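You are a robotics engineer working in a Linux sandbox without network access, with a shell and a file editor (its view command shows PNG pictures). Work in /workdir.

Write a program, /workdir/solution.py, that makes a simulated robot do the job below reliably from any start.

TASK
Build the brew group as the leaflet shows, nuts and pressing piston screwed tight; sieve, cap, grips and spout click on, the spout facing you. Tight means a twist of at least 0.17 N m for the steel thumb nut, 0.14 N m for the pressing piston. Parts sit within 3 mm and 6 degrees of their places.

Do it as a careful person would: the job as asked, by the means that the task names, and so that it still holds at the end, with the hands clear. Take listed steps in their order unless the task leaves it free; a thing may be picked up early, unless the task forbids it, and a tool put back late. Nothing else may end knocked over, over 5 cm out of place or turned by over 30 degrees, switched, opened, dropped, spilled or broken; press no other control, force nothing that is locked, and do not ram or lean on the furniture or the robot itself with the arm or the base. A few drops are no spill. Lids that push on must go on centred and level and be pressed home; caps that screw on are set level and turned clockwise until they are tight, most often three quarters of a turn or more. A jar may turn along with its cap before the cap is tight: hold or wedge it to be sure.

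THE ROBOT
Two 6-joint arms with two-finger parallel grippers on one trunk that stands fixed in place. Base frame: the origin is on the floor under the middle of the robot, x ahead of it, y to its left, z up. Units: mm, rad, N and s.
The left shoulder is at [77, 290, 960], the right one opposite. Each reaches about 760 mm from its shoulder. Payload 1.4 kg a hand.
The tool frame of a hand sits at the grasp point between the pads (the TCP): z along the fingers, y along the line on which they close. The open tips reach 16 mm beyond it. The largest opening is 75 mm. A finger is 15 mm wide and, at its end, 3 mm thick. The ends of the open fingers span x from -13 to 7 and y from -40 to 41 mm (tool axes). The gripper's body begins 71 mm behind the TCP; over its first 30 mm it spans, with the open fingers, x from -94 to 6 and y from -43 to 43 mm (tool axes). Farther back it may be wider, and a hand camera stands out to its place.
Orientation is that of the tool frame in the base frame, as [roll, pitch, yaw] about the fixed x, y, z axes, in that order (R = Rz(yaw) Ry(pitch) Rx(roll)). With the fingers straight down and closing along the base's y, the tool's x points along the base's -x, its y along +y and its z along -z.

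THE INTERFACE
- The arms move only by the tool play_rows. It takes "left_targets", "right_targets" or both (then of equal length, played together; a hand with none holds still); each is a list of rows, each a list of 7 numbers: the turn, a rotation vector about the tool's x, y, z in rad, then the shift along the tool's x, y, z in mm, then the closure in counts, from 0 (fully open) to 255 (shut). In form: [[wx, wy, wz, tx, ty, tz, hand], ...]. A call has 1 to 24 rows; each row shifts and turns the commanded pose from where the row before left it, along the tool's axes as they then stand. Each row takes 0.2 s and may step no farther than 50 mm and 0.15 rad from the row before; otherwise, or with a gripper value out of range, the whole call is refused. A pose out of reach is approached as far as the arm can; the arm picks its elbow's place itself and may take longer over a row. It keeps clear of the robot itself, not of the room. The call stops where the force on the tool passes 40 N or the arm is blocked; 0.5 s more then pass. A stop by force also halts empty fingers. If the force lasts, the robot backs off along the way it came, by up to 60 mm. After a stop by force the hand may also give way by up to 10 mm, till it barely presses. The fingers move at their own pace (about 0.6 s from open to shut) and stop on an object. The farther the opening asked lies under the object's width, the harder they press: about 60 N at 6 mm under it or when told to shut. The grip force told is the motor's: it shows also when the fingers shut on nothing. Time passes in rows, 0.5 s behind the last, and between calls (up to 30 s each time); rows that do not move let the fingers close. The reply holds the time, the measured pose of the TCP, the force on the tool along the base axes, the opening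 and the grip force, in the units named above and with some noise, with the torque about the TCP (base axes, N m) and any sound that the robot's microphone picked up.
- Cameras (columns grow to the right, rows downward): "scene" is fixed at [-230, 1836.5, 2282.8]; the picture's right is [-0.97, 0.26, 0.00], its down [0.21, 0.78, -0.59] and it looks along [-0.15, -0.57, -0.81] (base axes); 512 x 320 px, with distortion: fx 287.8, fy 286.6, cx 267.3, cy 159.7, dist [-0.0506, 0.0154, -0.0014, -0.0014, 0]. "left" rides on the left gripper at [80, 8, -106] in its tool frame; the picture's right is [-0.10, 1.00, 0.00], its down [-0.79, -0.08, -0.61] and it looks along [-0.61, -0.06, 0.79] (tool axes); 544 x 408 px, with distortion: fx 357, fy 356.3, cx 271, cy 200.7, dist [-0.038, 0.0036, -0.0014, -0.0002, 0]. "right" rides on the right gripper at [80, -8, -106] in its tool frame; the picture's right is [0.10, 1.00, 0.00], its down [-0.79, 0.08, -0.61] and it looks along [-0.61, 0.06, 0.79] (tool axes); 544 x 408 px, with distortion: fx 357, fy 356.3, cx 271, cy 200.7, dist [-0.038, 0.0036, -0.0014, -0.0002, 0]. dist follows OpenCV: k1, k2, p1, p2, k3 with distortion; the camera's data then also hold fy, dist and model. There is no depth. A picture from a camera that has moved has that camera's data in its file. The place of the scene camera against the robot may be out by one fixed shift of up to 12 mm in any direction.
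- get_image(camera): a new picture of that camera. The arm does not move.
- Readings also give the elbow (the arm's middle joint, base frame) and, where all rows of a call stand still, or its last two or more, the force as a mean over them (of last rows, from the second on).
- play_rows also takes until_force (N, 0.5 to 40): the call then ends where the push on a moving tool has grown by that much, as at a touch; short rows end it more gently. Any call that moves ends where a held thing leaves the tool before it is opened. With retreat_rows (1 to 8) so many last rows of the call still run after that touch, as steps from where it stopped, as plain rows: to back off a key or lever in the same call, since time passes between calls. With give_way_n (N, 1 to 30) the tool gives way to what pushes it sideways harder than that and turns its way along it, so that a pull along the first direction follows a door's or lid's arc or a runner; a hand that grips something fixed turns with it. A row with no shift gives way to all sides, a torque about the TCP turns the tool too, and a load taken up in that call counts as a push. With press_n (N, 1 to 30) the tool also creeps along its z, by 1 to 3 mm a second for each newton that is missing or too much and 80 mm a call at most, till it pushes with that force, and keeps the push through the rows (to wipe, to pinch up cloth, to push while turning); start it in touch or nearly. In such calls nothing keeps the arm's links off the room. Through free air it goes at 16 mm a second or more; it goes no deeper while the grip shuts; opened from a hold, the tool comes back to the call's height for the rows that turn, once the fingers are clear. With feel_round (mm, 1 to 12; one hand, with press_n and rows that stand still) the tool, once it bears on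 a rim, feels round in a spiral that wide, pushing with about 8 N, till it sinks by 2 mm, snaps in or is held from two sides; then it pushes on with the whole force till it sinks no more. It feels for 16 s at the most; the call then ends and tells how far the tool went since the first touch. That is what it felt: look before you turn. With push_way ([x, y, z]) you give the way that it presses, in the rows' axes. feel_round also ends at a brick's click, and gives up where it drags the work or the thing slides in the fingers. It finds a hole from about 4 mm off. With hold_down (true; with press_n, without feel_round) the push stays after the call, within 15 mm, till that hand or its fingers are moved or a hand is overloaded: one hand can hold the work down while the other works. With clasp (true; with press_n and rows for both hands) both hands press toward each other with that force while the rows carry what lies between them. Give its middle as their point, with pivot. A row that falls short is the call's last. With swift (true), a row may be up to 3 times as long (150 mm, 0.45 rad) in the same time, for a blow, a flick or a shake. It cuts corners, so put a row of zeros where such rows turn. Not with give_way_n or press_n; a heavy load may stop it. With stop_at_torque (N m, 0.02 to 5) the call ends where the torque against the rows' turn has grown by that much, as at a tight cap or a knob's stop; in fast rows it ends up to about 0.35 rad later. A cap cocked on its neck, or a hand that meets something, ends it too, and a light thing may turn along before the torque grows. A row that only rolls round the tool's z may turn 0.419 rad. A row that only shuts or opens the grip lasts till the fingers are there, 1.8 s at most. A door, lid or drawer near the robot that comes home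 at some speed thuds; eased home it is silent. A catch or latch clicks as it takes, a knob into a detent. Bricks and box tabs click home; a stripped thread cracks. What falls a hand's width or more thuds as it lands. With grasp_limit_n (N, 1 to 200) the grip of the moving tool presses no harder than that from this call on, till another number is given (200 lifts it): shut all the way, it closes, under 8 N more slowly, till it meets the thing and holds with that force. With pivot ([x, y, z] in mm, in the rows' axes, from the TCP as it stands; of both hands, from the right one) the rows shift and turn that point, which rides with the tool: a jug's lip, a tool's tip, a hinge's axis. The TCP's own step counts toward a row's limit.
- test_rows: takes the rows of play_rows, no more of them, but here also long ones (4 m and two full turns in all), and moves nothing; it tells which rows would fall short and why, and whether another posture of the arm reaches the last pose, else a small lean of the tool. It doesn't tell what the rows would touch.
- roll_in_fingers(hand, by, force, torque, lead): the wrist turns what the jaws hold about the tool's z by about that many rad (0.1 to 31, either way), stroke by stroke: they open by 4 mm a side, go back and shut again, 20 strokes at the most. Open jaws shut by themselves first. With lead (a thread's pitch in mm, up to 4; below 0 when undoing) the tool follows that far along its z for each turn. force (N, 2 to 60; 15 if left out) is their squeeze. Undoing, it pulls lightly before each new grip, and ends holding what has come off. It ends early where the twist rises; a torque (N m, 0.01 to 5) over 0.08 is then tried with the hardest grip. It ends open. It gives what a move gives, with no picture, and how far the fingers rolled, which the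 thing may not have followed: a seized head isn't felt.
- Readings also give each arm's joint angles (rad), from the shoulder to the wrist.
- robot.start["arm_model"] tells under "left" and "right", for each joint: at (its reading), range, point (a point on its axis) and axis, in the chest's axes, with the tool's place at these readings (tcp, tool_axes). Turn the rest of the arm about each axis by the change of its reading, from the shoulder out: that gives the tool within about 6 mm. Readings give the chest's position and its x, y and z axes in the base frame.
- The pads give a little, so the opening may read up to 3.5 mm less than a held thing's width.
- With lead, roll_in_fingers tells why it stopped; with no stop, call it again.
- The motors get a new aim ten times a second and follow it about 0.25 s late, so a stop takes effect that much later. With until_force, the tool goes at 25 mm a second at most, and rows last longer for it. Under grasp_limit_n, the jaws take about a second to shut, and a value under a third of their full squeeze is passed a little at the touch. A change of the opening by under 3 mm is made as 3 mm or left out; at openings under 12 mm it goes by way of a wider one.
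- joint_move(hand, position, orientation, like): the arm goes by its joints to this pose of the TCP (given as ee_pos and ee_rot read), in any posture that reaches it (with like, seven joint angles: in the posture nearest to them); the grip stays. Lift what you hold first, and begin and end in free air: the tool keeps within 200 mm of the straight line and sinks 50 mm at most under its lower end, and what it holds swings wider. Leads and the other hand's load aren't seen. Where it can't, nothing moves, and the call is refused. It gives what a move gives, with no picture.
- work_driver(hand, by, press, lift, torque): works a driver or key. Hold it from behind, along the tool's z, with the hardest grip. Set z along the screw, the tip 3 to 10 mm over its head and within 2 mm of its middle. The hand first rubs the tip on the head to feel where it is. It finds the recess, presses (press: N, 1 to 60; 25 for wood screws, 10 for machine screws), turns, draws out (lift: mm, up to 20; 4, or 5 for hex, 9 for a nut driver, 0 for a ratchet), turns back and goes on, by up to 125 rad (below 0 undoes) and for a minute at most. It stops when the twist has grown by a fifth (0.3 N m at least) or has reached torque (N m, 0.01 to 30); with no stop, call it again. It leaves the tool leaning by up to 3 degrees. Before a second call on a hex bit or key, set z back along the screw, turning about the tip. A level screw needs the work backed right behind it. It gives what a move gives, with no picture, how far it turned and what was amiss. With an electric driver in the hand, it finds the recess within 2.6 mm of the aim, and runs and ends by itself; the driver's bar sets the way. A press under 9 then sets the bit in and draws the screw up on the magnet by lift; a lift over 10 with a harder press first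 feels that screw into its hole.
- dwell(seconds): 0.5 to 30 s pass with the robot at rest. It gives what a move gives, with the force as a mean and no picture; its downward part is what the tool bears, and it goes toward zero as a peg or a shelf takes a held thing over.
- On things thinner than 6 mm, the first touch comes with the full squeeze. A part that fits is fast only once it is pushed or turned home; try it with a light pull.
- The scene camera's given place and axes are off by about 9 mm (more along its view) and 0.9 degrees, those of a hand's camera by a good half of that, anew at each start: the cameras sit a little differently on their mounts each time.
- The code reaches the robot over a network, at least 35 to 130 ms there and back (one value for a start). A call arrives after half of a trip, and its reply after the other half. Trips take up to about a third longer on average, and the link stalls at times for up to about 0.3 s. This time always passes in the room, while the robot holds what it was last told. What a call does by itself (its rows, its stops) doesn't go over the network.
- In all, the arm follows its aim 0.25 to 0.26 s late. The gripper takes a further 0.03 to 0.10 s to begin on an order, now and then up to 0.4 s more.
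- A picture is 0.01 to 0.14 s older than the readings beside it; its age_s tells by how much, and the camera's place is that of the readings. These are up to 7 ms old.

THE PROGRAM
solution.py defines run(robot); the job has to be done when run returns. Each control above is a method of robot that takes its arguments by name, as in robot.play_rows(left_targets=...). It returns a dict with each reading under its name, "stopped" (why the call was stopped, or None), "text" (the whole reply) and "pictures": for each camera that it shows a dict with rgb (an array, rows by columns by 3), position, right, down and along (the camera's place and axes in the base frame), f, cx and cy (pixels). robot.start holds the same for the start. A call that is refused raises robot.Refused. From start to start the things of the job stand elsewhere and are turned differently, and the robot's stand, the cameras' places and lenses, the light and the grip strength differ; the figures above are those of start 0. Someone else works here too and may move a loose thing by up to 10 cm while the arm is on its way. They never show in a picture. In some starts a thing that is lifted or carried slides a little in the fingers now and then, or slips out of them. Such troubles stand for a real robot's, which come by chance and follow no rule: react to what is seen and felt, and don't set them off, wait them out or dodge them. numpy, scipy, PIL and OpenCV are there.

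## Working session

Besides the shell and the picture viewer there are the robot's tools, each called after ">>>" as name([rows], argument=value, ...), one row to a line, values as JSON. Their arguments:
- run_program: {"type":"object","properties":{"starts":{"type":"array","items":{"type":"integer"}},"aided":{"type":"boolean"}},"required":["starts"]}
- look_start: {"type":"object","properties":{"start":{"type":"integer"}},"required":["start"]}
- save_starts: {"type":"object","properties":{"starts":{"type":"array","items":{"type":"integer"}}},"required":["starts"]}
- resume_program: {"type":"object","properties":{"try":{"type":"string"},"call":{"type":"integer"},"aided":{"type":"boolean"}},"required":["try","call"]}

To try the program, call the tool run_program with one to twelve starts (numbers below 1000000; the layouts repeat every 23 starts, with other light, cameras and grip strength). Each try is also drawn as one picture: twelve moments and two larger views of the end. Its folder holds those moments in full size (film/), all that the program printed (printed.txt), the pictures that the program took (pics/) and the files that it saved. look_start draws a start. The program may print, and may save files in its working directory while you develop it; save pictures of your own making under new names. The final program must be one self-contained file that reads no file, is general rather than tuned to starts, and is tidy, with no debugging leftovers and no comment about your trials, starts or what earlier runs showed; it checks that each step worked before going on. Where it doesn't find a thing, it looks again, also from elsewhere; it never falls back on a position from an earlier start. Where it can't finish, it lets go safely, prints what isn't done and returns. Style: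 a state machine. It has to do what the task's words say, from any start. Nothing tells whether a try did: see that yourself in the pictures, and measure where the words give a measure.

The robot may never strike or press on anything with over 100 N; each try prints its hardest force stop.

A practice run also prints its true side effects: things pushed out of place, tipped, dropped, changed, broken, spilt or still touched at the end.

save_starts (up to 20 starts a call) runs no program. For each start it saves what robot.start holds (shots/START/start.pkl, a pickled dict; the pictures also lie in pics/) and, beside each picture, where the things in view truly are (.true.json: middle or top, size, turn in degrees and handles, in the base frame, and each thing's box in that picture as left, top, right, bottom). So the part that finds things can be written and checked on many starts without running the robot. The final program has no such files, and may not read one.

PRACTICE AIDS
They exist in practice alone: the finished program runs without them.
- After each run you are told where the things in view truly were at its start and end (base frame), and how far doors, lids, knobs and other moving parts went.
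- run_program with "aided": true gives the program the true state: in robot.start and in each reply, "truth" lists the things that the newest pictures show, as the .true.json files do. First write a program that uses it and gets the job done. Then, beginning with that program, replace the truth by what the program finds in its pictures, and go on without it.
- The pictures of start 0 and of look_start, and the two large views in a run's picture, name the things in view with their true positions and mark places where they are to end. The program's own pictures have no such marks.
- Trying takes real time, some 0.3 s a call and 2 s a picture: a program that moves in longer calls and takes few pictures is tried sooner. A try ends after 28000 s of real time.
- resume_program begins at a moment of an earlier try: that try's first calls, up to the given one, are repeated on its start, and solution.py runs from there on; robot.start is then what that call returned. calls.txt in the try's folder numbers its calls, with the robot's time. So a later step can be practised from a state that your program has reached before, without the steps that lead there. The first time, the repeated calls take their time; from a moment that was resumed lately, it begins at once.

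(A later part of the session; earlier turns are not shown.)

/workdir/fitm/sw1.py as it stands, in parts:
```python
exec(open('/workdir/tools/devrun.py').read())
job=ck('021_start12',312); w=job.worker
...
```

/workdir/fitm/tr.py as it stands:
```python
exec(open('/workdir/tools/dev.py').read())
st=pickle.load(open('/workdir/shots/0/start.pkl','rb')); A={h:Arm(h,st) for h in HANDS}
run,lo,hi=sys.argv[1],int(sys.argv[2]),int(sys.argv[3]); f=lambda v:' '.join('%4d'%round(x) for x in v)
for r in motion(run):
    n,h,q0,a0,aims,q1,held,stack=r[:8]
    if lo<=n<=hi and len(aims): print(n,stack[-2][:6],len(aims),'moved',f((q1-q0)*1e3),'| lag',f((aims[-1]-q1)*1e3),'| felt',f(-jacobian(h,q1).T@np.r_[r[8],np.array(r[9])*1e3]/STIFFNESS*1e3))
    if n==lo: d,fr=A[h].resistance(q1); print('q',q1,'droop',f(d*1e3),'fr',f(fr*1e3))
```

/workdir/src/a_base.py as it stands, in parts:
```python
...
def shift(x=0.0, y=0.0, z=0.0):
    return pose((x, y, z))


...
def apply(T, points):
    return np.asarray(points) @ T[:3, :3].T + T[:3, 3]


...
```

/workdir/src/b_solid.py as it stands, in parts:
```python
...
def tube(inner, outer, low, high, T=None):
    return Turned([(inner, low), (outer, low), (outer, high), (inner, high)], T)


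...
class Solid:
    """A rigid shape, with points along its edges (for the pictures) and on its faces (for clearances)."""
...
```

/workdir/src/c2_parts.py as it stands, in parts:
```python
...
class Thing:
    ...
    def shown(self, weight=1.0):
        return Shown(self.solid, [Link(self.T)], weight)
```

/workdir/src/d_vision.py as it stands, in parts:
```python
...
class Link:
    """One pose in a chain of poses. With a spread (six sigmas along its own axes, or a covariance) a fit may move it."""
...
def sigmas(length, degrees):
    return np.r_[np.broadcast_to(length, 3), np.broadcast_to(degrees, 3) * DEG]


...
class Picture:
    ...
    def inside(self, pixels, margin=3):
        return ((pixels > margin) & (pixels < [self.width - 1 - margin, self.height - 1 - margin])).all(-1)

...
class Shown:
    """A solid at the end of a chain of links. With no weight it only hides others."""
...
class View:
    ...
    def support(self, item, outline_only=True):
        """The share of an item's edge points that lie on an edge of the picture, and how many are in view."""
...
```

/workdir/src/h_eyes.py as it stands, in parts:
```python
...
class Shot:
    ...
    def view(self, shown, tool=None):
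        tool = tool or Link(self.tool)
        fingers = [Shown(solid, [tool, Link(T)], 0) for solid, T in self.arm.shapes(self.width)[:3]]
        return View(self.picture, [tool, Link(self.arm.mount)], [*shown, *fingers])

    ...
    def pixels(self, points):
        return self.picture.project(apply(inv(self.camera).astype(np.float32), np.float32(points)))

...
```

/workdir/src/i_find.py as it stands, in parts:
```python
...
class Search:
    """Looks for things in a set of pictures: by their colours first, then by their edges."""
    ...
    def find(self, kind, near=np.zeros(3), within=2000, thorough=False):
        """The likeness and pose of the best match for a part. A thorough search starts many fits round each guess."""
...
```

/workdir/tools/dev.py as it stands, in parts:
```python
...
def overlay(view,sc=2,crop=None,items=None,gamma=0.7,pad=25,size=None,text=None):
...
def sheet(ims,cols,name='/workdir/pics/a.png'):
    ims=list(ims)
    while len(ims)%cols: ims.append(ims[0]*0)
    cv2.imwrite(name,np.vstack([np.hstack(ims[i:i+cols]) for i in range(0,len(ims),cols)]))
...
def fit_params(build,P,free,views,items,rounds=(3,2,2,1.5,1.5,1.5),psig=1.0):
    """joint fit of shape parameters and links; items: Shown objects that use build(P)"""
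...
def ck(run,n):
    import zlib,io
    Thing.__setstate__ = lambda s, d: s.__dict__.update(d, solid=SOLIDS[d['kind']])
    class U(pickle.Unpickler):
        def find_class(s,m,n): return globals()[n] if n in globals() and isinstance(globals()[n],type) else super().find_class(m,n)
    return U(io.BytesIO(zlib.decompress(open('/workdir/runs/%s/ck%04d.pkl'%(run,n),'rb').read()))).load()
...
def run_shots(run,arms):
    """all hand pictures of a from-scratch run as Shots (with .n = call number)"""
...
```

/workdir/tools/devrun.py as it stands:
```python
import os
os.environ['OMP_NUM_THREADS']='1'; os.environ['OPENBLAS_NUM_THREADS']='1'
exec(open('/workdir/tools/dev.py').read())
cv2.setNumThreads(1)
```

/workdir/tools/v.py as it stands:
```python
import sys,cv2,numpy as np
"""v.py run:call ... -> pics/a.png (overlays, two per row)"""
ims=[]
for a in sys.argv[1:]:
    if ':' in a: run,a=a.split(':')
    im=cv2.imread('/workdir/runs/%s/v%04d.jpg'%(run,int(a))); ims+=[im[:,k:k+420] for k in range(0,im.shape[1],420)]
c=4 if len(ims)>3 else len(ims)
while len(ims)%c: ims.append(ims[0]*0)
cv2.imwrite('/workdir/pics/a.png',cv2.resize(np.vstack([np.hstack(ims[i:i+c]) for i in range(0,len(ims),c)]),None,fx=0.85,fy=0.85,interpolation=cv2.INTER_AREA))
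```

>>> run_program(starts=[1,2,3,4], aided=true)

```text
start 1: the program ran to its end; ended at 50 s after 63 calls; force stops 0; side effects: none; picture: runs/024_start1/film.png
truly, at the start (base frame, mm): brew group base middle [570.0, 60.0, 810.0], turned -83.0 degrees; ejector piston middle [414.0, 240.0, 770.0], turned 176.0 degrees; locking pin middle [346.0, 317.0, 755.0], turned 102.0 degrees; piston ring middle [369.0, 368.0, 758.0], turned -91.0 degrees; brew cylinder middle [488.0, 246.0, 770.0], turned 91.0 degrees; long spring middle [459.0, 362.0, 777.0], turned -91.0 degrees; side frame middle [564.0, 356.0, 801.0], turned -91.0 degrees; long spring middle [460.0, 422.0, 777.0], turned -91.0 degrees; side frame middle [563.0, 266.0, 801.0], turned -91.0 degrees; head plate middle [626.0, -251.0, 759.0], turned -103.0 degrees; valve plunger middle [516.0, -364.0, 763.0], turned 3.0 degrees; coffee sieve middle [370.0, 438.0, 758.0], turned -91.0 degrees; steel thumb nut middle [535.0, -172.0, 755.0], turned -14.0 degrees; steel thumb nut middle [557.0, -112.0, 755.0], turned -163.0 degrees; pressing piston middle [509.0, -309.0, 778.0], turned -23.0 degrees; valve cap middle [401.0, -51.0, 752.0], turned 144.0 degrees
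truly, at the end (base frame, mm): brew group base middle [570.0, 60.0, 810.0], turned -83.0 degrees; ejector piston middle [414.0, 240.0, 770.0], turned 176.0 degrees; locking pin middle [346.0, 317.0, 755.0], turned 102.0 degrees; piston ring middle [369.0, 368.0, 758.0], turned -91.0 degrees; brew cylinder middle [488.0, 246.0, 770.0], turned 91.0 degrees; long spring middle [459.0, 362.0, 777.0], turned -91.0 degrees; side frame middle [564.0, 356.0, 801.0], turned -91.0 degrees; long spring middle [460.0, 422.0, 777.0], turned -91.0 degrees; side frame middle [563.0, 266.0, 801.0], turned -91.0 degrees; head plate middle [626.0, -251.0, 759.0], turned -103.0 degrees; valve plunger middle [516.0, -364.0, 763.0], turned 3.0 degrees; coffee sieve middle [370.0, 438.0, 758.0], turned -91.0 degrees; steel thumb nut middle [535.0, -172.0, 755.0], turned -14.0 degrees; steel thumb nut middle [557.0, -112.0, 755.0], turned -163.0 degrees; pressing piston middle [509.0, -309.0, 778.0], turned -23.0 degrees; valve cap middle [401.0, -51.0, 752.0], turned 144.0 degrees

start 2: the program ran to its end; ended at 52 s after 56 calls; force stops 0; side effects: none; picture: runs/024_start2/film.png
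truly, at the start (base frame, mm): brew group base middle [544.0, 133.0, 810.0], turned -7.0 degrees; ejector piston middle [560.0, 503.0, 770.0], turned -165.0 degrees; locking pin middle [369.0, 316.0, 755.0], turned -50.0 degrees; piston ring middle [385.0, 390.0, 758.0], turned -85.0 degrees; brew cylinder middle [486.0, 277.0, 770.0], turned 84.0 degrees; side frame middle [580.0, 395.0, 801.0], turned -85.0 degrees; long spring middle [470.0, 452.0, 777.0], turned -85.0 degrees; side frame middle [587.0, 306.0, 801.0], turned -85.0 degrees; head plate middle [587.0, -111.0, 763.0], turned -72.0 degrees; valve plunger middle [435.0, -83.0, 763.0], turned -96.0 degrees; coffee sieve middle [379.0, 460.0, 758.0], turned -85.0 degrees; steel thumb nut middle [483.0, -115.0, 755.0], turned 86.0 degrees; steel thumb nut middle [494.0, -173.0, 755.0], turned 72.0 degrees; pressing piston middle [491.0, -224.0, 778.0], turned -96.0 degrees; valve cap middle [359.0, -128.0, 760.0], turned -119.0 degrees; coffee spout middle [353.0, -276.0, 757.0], turned 66.0 degrees
truly, at the end (base frame, mm): brew group base middle [544.0, 133.0, 810.0], turned -7.0 degrees; ejector piston middle [560.0, 503.0, 770.0], turned -165.0 degrees; locking pin middle [369.0, 316.0, 755.0], turned -50.0 degrees; piston ring middle [385.0, 390.0, 758.0], turned -85.0 degrees; brew cylinder middle [486.0, 277.0, 770.0], turned 84.0 degrees; side frame middle [580.0, 395.0, 801.0], turned -85.0 degrees; long spring middle [470.0, 452.0, 777.0], turned -85.0 degrees; side frame middle [587.0, 306.0, 801.0], turned -85.0 degrees; head plate middle [587.0, -111.0, 763.0], turned -72.0 degrees; coffee sieve middle [379.0, 460.0, 758.0], turned -85.0 degrees; steel thumb nut middle [494.0, -173.0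, 755.0], turned 72.0 degrees; pressing piston middle [491.0, -224.0, 778.0], turned -96.0 degrees; release grip middle [464.0, -306.0, 755.0], turned 111.0 degrees; release grip middle [423.0, -272.0, 755.0], turned 137.0 degrees; brew group parts board middle [492.0, 368.0, 755.0], turned -85.0 degrees; brew group fittings board middle [485.0, -188.0, 748.0], turned -96.0 degrees

start 3: the program ran to its end; ended at 45 s after 50 calls; force stops 0; side effects: none; picture: runs/024_start3/film.png
truly, at the start (base frame, mm): brew group base middle [511.0, 91.0, 810.0], turned -168.0 degrees; ejector piston middle [334.0, 336.0, 762.0], turned 108.0 degrees; locking pin middle [513.0, 503.0, 755.0], turned 63.0 degrees; piston ring middle [386.0, 405.0, 758.0], turned -90.0 degrees; brew cylinder middle [495.0, 274.0, 770.0], turned -95.0 degrees; long spring middle [476.0, 400.0, 777.0], turned -90.0 degrees; side frame middle [581.0, 395.0, 801.0], turned -90.0 degrees; long spring middle [476.0, 460.0, 777.0], turned -90.0 degrees; side frame middle [581.0, 305.0, 801.0], turned -90.0 degrees; head plate middle [609.0, -97.0, 761.0], turned -31.0 degrees; valve plunger middle [384.0, -181.0, 763.0], turned -20.0 degrees; coffee sieve middle [386.0, 475.0, 758.0], turned -90.0 degrees; steel thumb nut middle [471.0, -66.0, 755.0], turned -19.0 degrees; steel thumb nut middle [501.0, -125.0, 755.0], turned -89.0 degrees; valve cap middle [385.0, -233.0, 760.0], turned -75.0 degrees; coffee spout middle [372.0, -22.0, 746.0], turned -179.0 degrees
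truly, at the end (base frame, mm): brew group base middle [511.0, 91.0, 810.0], turned -168.0 degrees; ejector piston middle [334.0, 336.0, 762.0], turned 108.0 degrees; locking pin middle [513.0, 503.0, 755.0], turned 63.0 degrees; piston ring middle [386.0, 405.0, 758.0], turned -90.0 degrees; brew cylinder middle [495.0, 274.0, 770.0], turned -95.0 degrees; long spring middle [476.0, 400.0, 777.0], turned -90.0 degrees; side frame middle [581.0, 395.0, 801.0], turned -90.0 degrees; long spring middle [476.0, 460.0, 777.0], turned -90.0 degrees; side frame middle [581.0, 305.0, 801.0], turned -90.0 degrees; head plate middle [609.0, -97.0, 761.0], turned -31.0 degrees; coffee sieve middle [386.0, 475.0, 758.0], turned -90.0 degrees; steel thumb nut middle [471.0, -66.0, 755.0], turned -19.0 degrees; steel thumb nut middle [501.0, -125.0, 755.0], turned -89.0 degrees; pressing piston middle [534.0, -266.0, 778.0], turned -128.0 degrees; valve cap middle [385.0, -233.0, 760.0], turned -75.0 degrees; coffee spout middle [372.0, -22.0, 746.0], turned -179.0 degrees

start 4: the program ran to its end; ended at 49 s after 22 calls; force stops 0; side effects: none; picture: runs/024_start4/film.png
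truly, at the start (base frame, mm): brew group base middle [500.0, 126.0, 810.0], turned 166.0 degrees; ejector piston middle [336.0, 258.0, 770.0], turned 15.0 degrees; locking pin middle [381.0, 345.0, 755.0], turned -92.0 degrees; piston ring middle [373.0, 410.0, 758.0], turned -92.0 degrees; brew cylinder middle [484.0, 310.0, 770.0], turned -78.0 degrees; long spring middle [463.0, 402.0, 777.0], turned -92.0 degrees; side frame middle [567.0, 394.0, 801.0], turned -92.0 degrees; long spring middle [464.0, 462.0, 777.0], turned -92.0 degrees; side frame middle [565.0, 304.0, 801.0], turned -92.0 degrees; head plate middle [583.0, -81.0, 761.0], turned 178.0 degrees; valve plunger middle [406.0, -239.0, 763.0], turned 42.0 degrees; coffee sieve middle [375.0, 480.0, 758.0], turned -92.0 degrees; steel thumb nut middle [481.0, -109.0, 755.0], turned -90.0 degrees; steel thumb nut middle [494.0, -170.0, 755.0], turned 0.0 degrees; valve cap middle [432.0, -184.0, 760.0], turned 27.0 degrees; release grip middle [363.0, -199.0, 755.0], turned 11.0 degrees
truly, at the end (base frame, mm): brew group base middle [500.0, 126.0, 810.0], turned 166.0 degrees; ejector piston middle [336.0, 258.0, 770.0], turned 15.0 degrees; locking pin middle [381.0, 345.0, 755.0], turned -92.0 degrees; piston ring middle [373.0, 410.0, 758.0], turned -92.0 degrees; brew cylinder middle [484.0, 310.0, 770.0], turned -78.0 degrees; long spring middle [463.0, 402.0, 777.0], turned -92.0 degrees; side frame middle [567.0, 394.0, 801.0], turned -92.0 degrees; long spring middle [464.0, 462.0, 777.0], turned -92.0 degrees; side frame middle [565.0, 304.0, 801.0], turned -92.0 degrees; head plate middle [583.0, -81.0, 761.0], turned 178.0 degrees; coffee sieve middle [375.0, 480.0, 758.0], turned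 -92.0 degrees; steel thumb nut middle [481.0, -109.0, 755.0], turned -90.0 degrees; steel thumb nut middle [494.0, -170.0, 755.0], turned 0.0 degrees; pressing piston middle [571.0, -270.0, 778.0], turned -109.0 degrees; valve cap middle [432.0, -184.0, 760.0], turned 27.0 degrees; coffee spout middle [500.0, -296.0, 757.0], turned -87.0 degrees
```

```bash
cd /workdir; cat runs/024_*/out.txt | sed 's/, / /g'
```

```text
zero t 0.8 elbow [-10 -10 -10] felt [-1 -2 1] wrist [-7 -8 -8] None
1e-7 t 0.7 elbow [-8 -8 -8 -8 -8 -8] felt [-4 -3 -2 -2 1 0] wrist [-8 -8 -8 -8 -8 -8] None
1e-4 t 0.7 elbow [-8 -8 -8 -8 -8 -8] felt [0 -2 1 -2 5 -1] wrist [-8 -8 -8 -8 -8 -8] None
.01 t 0.7 elbow [-8 -8 -8 -8 -8 -8] felt [-5 -2 -1 -3 -4 -3] wrist [-8 -9 -10 -10 -10 -10] None
.1 t 0.7 elbow [-8 -8 -8 -8 -8 -8 -8 -8] felt [7 1 1 0 -1 -2 -1 2] wrist [-10 -10 -10 -10 -10 -10 -10 -10] None
.4 t 0.8 elbow [-8 -8 -7 -8 -8 -8 -8 -8] felt [0 0 -5 -11 -9 -8 -6 -4] wrist [-10 -10 -10 -10 -10 -10 -10 -10] None
1 t 0.8 elbow [-8 -8 -8 -10 -8 -10 2 0] felt [-7 -9 -11 5 -9 5 -5 0] wrist [-10 -10 -10 -10 -10 -10 -17 -15] None
5 t 0.8 elbow [1 0 0 -5 -7 -7 -7 -7] felt [-2 -5 -6 -14 4 5 3 6] wrist [-17 -15 -17 -17 -15 -15 -15 -15] None
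20 t 0.8 elbow [-4 -5 -8 -13 -10 -14 -10 -14] felt [-2 -2 -15 5 -1 7 -6 9] wrist [-16 -17 -18 -17 -18 -16 -18 -16] None
roll1e-4 t 0.8 elbow [-7 -7 -7 -7 -7 -7] felt [-16 -15 -14 -10 -11 -13] wrist [-31 -31 -31 -31 -31 -31] None
roll.002 t 0.8 elbow [-8 -8 -8 -8 -8 -15 -15 -15] felt [-10 -10 -12 -9 -13 3 4 0] wrist [-31 -31 -31 -31 -31 -27 -27 -27] None
lean.002 t 0.8 elbow [-14 -14 -14 -14 -14 -14 -14 -14] felt [0 4 0 3 1 1 3 3] wrist [-27 -27 -27 -27 -27 -27 -27 -27] None
lean.02 t 0.8 elbow [-7 -9 -7 -12 4 -10 -9 -13] felt [-9 5 -13 5 9 -11 -10 10] wrist [-30 -25 -30 -25 -24 -29 -30 -25] None
5,0 t 1.0 elbow [-12 -12 -8 -10 -10 -5 -12 -17] felt [-3 4 -6 -5 3 -13 -12 2] wrist [-27 -27 -29 -28 -26 -29 -31 -27] None
5,-5 t 1.0 elbow [-17 -17 -16 -11 -8 -11 -12 -8] felt [-1 -5 -4 -2 -5 1 1 -4] wrist [-27 -27 -28 -26 -27 -26 -25 -27] None
5,.01 t 1.0 elbow [-7 -8 -10 -11 -5 -2 0 -3] felt [-11 -9 -5 -2 4 2 -8 7] wrist [-29 -27 -28 -27 -24 -25 -26 -25] None
swift t 0.8 elbow [-10 -8 -10 -15 -14 -14 -12 -5] felt [-10 -4 -10 -11 -7 -8 -2 2] wrist [-13 -15 -15 -13 -15 -14 -15 -20] None
until t 0.8 elbow [-8 -6 -7 -8 -10 -1 7 7] felt [-7 2 -9 -11 -9 9 3 5] wrist [-18 -19 -18 -18 -17 -20 -24 -24] None
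pivot t 0.8 elbow [5 8 5 7 6 5 9 6] felt [-6 3 -1 0 1 -1 8 5] wrist [-24 -26 -25 -26 -26 -25 -27 -26] None
torque t 0.8 elbow [9 6 -17 -19 -10 -29 -26 -24] felt [4 -1 -10 -13 5 -9 -13 -6] wrist [-27 -25 -20 -20 -24 -15 -15 -17] None
give t 0.9 elbow [-36 -35 -36 -36 -36 -36 -36 -36 -36 -36 -35 -36] felt [-12 -7 -10 -7 -13 -7 -6 -7 -8 -4 -1 -5] wrist [-13 -13 -13 -13 -13 -13 -13 -13 -14 -13 -15 -13] None
after t 0.8 elbow [-28 -29 -29 -31] felt [-2 -9 -6 -15] wrist [-14 -13 -14 -13] None
10x.5 t 2.6 elbow [-28 -25 -26 -26 -29 -29 -29 -29] felt [-8 1 -3 -3 -12 -15 -7 -7] wrist [5 3 3 3 4 4 3 3] None
10x.05 t 2.6 elbow [-28 -28 -28 -29 -31 -31 -31 -31] felt [-3 -3 -3 -8 -7 -9 -5 -2] wrist [3 2 2 3 3 3 1 1] None
press t 0.8 elbow [-29 -29 -33 -35] felt [4 4 -4 -7] wrist [1 0 3 3] None
```

```bash
cd /workdir && python3 fitm/tr.py 023_start16 131 140 | cut -c1-100; python3 fitm/tr.py 023_start10 139 158 | cut -c1-100;  python3 tools/v.py 023_start16:135 023_start10:174 023_start16:306 357 022_start12:324 338
```

```text
131 follow 15 moved -665  555 -813  534  396  674 | lag   -6   22   20  -27   21    8 | felt    2   
q [-0.94  0.67  1.8   0.28  0.6   0.91] droop    0    3    2    1   -1    0 fr    5   21   13   13  
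132 follow 6 moved   38   47  -25  -47  -12  -39 | lag    4   21  -13  -16   -6  -12 | felt   -2    
134 follow 18 moved  647  405   90 -615  698 1080 | lag    4   25    8  -12   21   13 | felt    4   
136 correc 1 moved   -4    8  -17   18    2   13 | lag   -5   20  -12   16   20   13 | felt   -5    
137 correc 1 moved    0   -1    0   16   10    8 | lag   -7   -4   -2    5   16   10 | felt   -4   -
138 correc 1 moved   -1    0    0    0    1   -3 | lag   -8   -4   -2  -23    1  -10 | felt   -2   -
139 correc 1 moved    0    0    0   -6    0    0 | lag   -8   -4   -2  -22    1    0 | felt   -8   -
140 correc 1 moved    0    0   -1   -2    0    0 | lag   -8   -4   -1  -21    1    0 | felt    3   -
139 correc 1 moved   11   27  -47   26    2    0 | lag    5   24  -22   29   -1    0 | felt   -2   -
q [-0.81  0.65  1.93 -0.03  0.43  0.58] droop    0    3    2    2    0    0 fr    5   21   13   16  
140 correc 1 moved   -5    0    0   18   -2    0 | lag   -3   24  -22   16  -10    0 | felt   -7   -
141 correc 1 moved    2    2   -3   -2    0    0 | lag   -2   23  -19   -1    1    0 | felt   -3    
142 settle 4 moved    1   14    0   -3    6    0 | lag   -1  -26   -1    1   -7    0 | felt    2  -1
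143 settle 4 moved   -2   -3    0    0    1    0 | lag    2  -26   -2   -3   -9    0 | felt    4    
144 settle 4 moved    0   -3    0    0    9    2 | lag    0  -22   -2   -3   -9   -2 | felt    2   -
145 advanc 5 moved    1    1    0  -35    0    0 | lag   -1   -5   -2  -50    1    0 | felt    6   -
146 push 22 moved    2    0    2   -4   -2    0 | lag   -2   -4   -4  -15    3    0 | felt   -1   -1
147 advanc 5 moved    1    0    0   42    0   -2 | lag   -1   -4   -1   20    1    2 | felt   -3    
148 settle 4 moved    0    5    0   -2  -10    2 | lag    0  -30   -2   -1  -12   -2 | felt    3   -
149 settle 4 moved    0   -5    0   -1   -7   -2 | lag    0  -28   -2   -2   -7    2 | felt    3   -
150 settle 4 moved    0    3    0   -2    0    0 | lag    0  -32   -2   -1   -6    0 | felt    3    
151 settle 4 moved    1   -7    5   -5    0    0 | lag   -1  -26   -7    2   -5    0 | felt    6   -
152 advanc 5 moved   -2    1    0  -45    0    2 | lag    2   -5   -2  -43    1   -2 | felt    3    
153 push 22 moved    0    0    1   -2    0    0 | lag    0   -4   -3  -17    1    0 | felt    6    5
154 advanc 5 moved    0    0    0   33    0   -2 | lag    0   -4   -2   25    1    2 | felt    9   -
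155 settle 4 moved    1   -6    1    0    9    0 | lag   -1  -24   -2   -3   -8    0 | felt    3    
156 settle 4 moved    1    1    0   -1   -2    0 | lag   -1  -25   -2   -2   -9    0 | felt    3   -
157 advanc 5 moved    0    2   -1  -28    0    2 | lag    0   -6   -1  -45    1   -2 | felt    2    
158 push 22 moved   -2   -1    2   -2    0    0 | lag    2   -3   -4  -17    1    0 | felt   -5    0
```

View /workdir/pics/a.png

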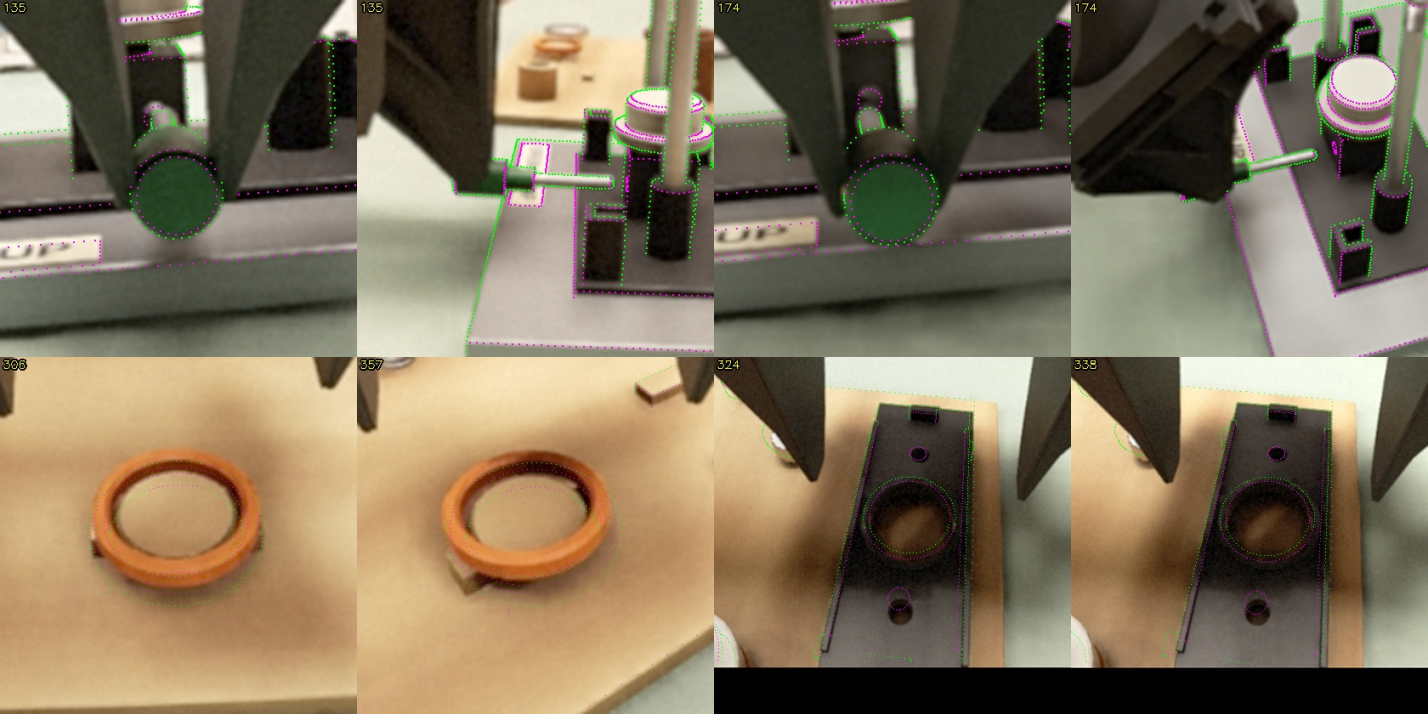

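```bash
cd /workdir && cat > fitm/ll1.py <<'EOF'
exec(open('/workdir/tools/devrun.py').read())
ims=[]
for run,c,n,kind in (('023_start10',118,126,'locking pin'),('023_start16',304,306,'piston ring'),('023_start16',355,357,'piston ring')):
    job=ck(run,c); w=job.worker; shots=run_shots(run,w.arms); s=[s for s in shots if s.n==n][0]
    th=[t for t in w.bench.things if t.kind==kind][0]
    if kind=='locking pin':
        sc,th.T=Search(w.bench,[x for x in shots if c<x.n<n],[t for t in w.bench.things if t is not th]).find(kind,th.middle,60)
    items=[t.shown() for t in w.bench.things+w.bench.boards]+[Shown(HOLDERS[b.kind],[Link(b.T)]) for b in w.bench.boards]
    ims.append(overlay(s.view(items),sc=1.2)); print(run,n,s.bent, s.arm.errors[:6]*1000, s.arm.errors[6:9])
sheet(ims,3)
EOF
python3 fitm/ll1.py
```

```text
023_start10 126 [ 0.34  0.35  2.38 -0.29  0.13  0.16] [ -1.21  17.64  13.22 -31.4    6.2   -6.85] [0.5  0.99 2.25]
023_start16 306 [-0.    0.29  2.22  0.33  0.03  0.1 ] [  2.29   9.26  -0.68 -33.96   1.91   5.08] [0.47 0.99 2.51]
023_start16 357 [ 0.03  0.31  2.18  0.39 -0.15 -0.46] [  2.29   9.26  -0.68 -33.96   1.91   5.08] [0.47 0.99 2.51]
```

View /workdir/pics/a.png

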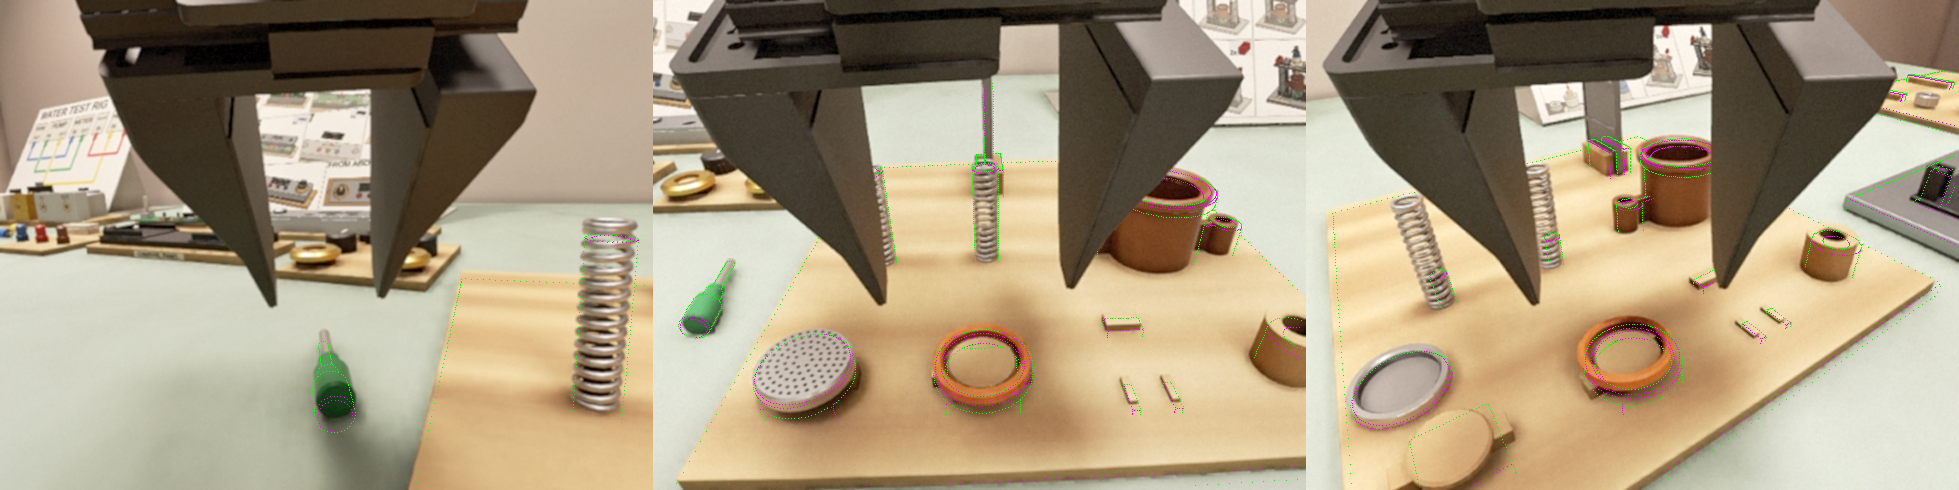

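```bash
cd /workdir && cat > fitm/ba1.py <<'EOF'
exec(open('/workdir/tools/devrun.py').read())
def holders(P):
    y=lambda k:P[k]
    return Solid([tube(6.5,P['tr'],8,P['th'],shift(-105,-95)),box((P['kx']-4,P['kx']+4),(-43,-27),(8,P['kh']))]
        +[box((P['px']-6,P['px']+6),(-35+s*P['py']-1.5,-35+s*P['py']+1.5),(8,P['ph'])) for s in (1,-1)]
        +[p for y in (30,100) for p in (box((-105-P['bw'],-105+P['bw']),(y-P['bl'],y+P['bl']),(8,P['bh'])),rod(P['dr'],8,P['dh'],shift(-105,y)))]
        +[rod(4,8,28,shift(-15,y)) for y in (25,85)]
        +[box((90-P['fl'],90+P['fl']),(y+s*P['fy']-P['fw'],y+s*P['fy']+P['fw']),(8,P['fh'])) for y in (-70,20) for s in (1,-1)])
def holders2(P):
    return Solid([tube(6.5,P['tr'],8,P['th'],shift(P['tx'],P['ty'])),rod(P['rr'],8,P['rh'],shift(P['rx'],P['ry']))]+[box((P['x0'],P['x1']),(y-P['w'],y+P['w']),(8,P['h'])) for y in (P['y0'],P['y1'])])
def scene(run):
    cks=sorted(int(f[-8:-4]) for f in glob.glob(f'/workdir/runs/{run}/ck*.pkl')); w=ck(run,cks[1]).worker; shots=run_shots(run,w.arms)
    B=[Link(b.T,sigmas((3,3,.01),(.001,.001,1))) for b in w.bench.boards]
    items=[Shown(BOARD,[l]) for l in B]; H=[Shown(HOLDERS[b.kind],[l]) for b,l in zip(w.bench.boards,B)]
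    views=[]
    for s in shots:
        occ=[t.shown(0) for t in ck(run,max(c for c in cks if c<=max(s.n,cks[1]))).worker.bench.things]; best=None
        occ=[o for o in occ if s.picture.inside(s.pixels(apply(o.links[0].T,o.solid.extremes))).any()]
        for dz in (0,-4,4):
            tool=Link(s.tool,sigmas(5,1)); tool.T=shift(z=dz)@tool.T; v=s.view(items+H+occ,tool); fit([v],(8,6,4,3,2,1.5),200)
            sc=np.array([v.support(i) for i in items+H]); n=sc[:,1].sum(); sc=sc[:,0]@sc[:,1]/(n+10)
            if best is None or sc>best[0]: best=sc,n,v
            if sc>0.62 or n<40: break
        if best[0]>0.45 and best[1]>60: best[2].shot=s; best[2].sc=best[0]; views.append(best[2])
    return w,B,items,H,views,len(shots)
if __name__=='__main__' and sys.argv[1]=='h':
    w,B,items,H,views,n=scene('023_start16'); print(len(views),n)
    P=dict(tr=12,th=27,kx=-77,kh=12.6,px=-116,py=8,ph=11,bw=4,bl=21,bh=15,dr=14,dh=17,fl=18,fy=6.5,fw=3,fh=30)
    fit_params(holders,P,list(P),views,[H[0]],(4,3,3,2,2,1.5,1.5),3)
    P=dict(tr=12,th=17,tx=-60,ty=100,rr=4,rh=15,rx=-65,ry=-25,x0=75,x1=130,w=4,h=17,y0=-21,y1=91)
    fit_params(holders2,P,list(P),views,[H[1]],(5,4,3,2,2,1.5,1.5),3)
    pick=[v for v in views if v.shot.n==357]+sorted(views,key=lambda v:-v.support(H[1])[1]/np.linalg.norm(v.shot.camera[:3,3]-B[1].T[:3,3]))[:1]
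    sheet([overlay(v,sc=1.6) for v in pick],2)
EOF
time python3 fitm/ba1.py h
```

```text
59 90
rms 0.43 tr=12.48, th=29.70, kx=-76.98, kh=12.53, px=-115.83, py=8.35, ph=10.98, bw=4.39, bl=20.05, bh=15.65, dr=13.37, dh=18.27, fl=22.12, fy=6.41, fw=0.20, fh=28.69
rms 0.32 tr=12.49, th=16.69, tx=-60.28, ty=100.11, rr=3.47, rh=15.39, rx=-65.18, ry=-24.98, x0=74.31, x1=126.63?, w=4.02, h=15.52, y0=-19.96, y1=90.27
real	0m59.614s
user	0m58.727s
sys	0m0.206s
```

View /workdir/pics/a.png

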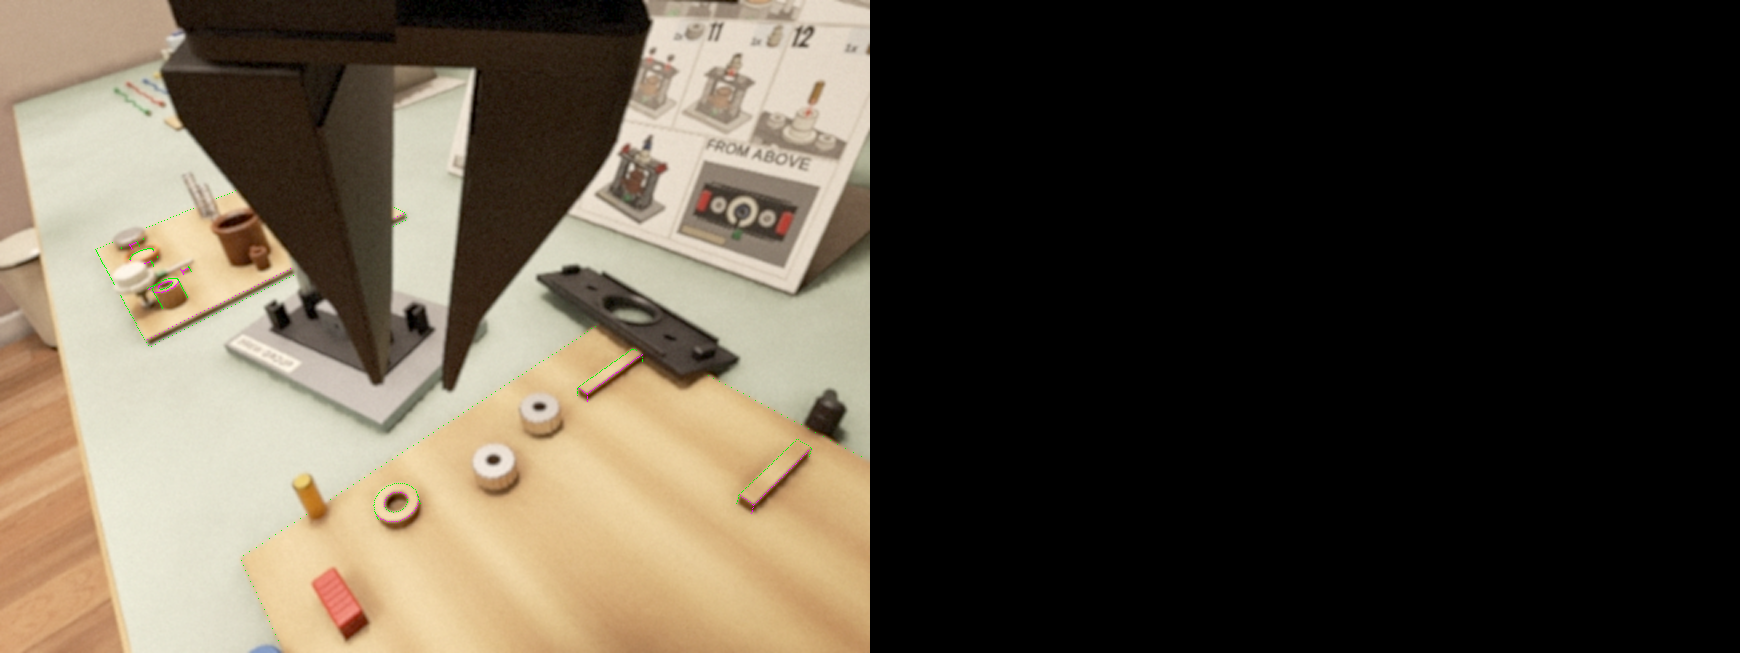

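```bash
cd /workdir; wc src/*.py; ls; ls tools fitm; ls runs 2>/dev/null | tail -20
```

```text
   103    344   2433 src/a_base.py
   220   1401  10629 src/b_solid.py
    49    410   2695 src/c1_gripper.py
   151   1076   7792 src/c2_parts.py
    36    244   1830 src/c3_steps.py
   216   1351  10764 src/d_vision.py
    77    524   3370 src/e_kinematics.py
   267   1705  13629 src/f_arm.py
    59    387   3188 src/g_bench.py
   208   1221  10483 src/h_eyes.py
   218   1548  12374 src/i_find.py
   126    945   7453 src/j_space.py
   198   1667  11866 src/k_grasp.py
    52    397   2564 src/l_drag.py
    23    185   1438 src/l_screw.py
   443   2757  23996 src/m_worker.py
   146    602   6243 src/n_job.py
    78    729   6186 src/z_dev.py
  2670  17493 138933 total
exp
fitm
pics
resume.txt
runs
shots
solution.py
src
start0
tools
fitm:
C0.pkl
C1.pkl
C3.pkl
C4.pkl
C5.pkl
C6.pkl
C7.pkl
C8.pkl
C9.pkl
D0.pkl
D1.pkl
D2.pkl
D3.pkl
D4.pkl
D5.pkl
D6.pkl
D7.pkl
D8.pkl
D9.pkl
S0.pkl
S1.pkl
S2.pkl
S3.pkl
S4.pkl
S5.pkl
S6.pkl
S7.pkl
S8.pkl
S9.pkl
ba1.py
base0.py
base1.py
base2.py
board1.py
cal1.pkl
cal1.py
cal12.pkl
cal14.pkl
cal16.pkl
cal2.py
cal3.py
cal4.py
cal5.py
cal6.py
cal7.pkl
cal7.py
cal9.pkl
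col0.py
col1.py
col2.py
col3.py
common.py
den.py
den2.py
det1.py
finger.py
fr.py
lean1.py
ll1.py
mos.py
mos2.py
mot.py
mot2.py
mot3.py
mot4.py
mounts.pkl
parts.py
plan1.py
plate.py
s1.py
s2.py
s3.py
surv.py
sw1.py
tr.py
tr2.py
trunk.py
trunk2.py

tools:
dev.py
devrun.py
ed.py
grid.py
mlog.py
mont.py
o.sh
par.sh
tab.py
v.py
017_start17
018_start1
018_start10
018_start16
018_start17
019_start17
020_start1
020_start12
020_start16
021_start1
021_start12
021_start16
022_start12
023_start10
023_start16
023_start8
024_start1
024_start2
024_start3
024_start4
```

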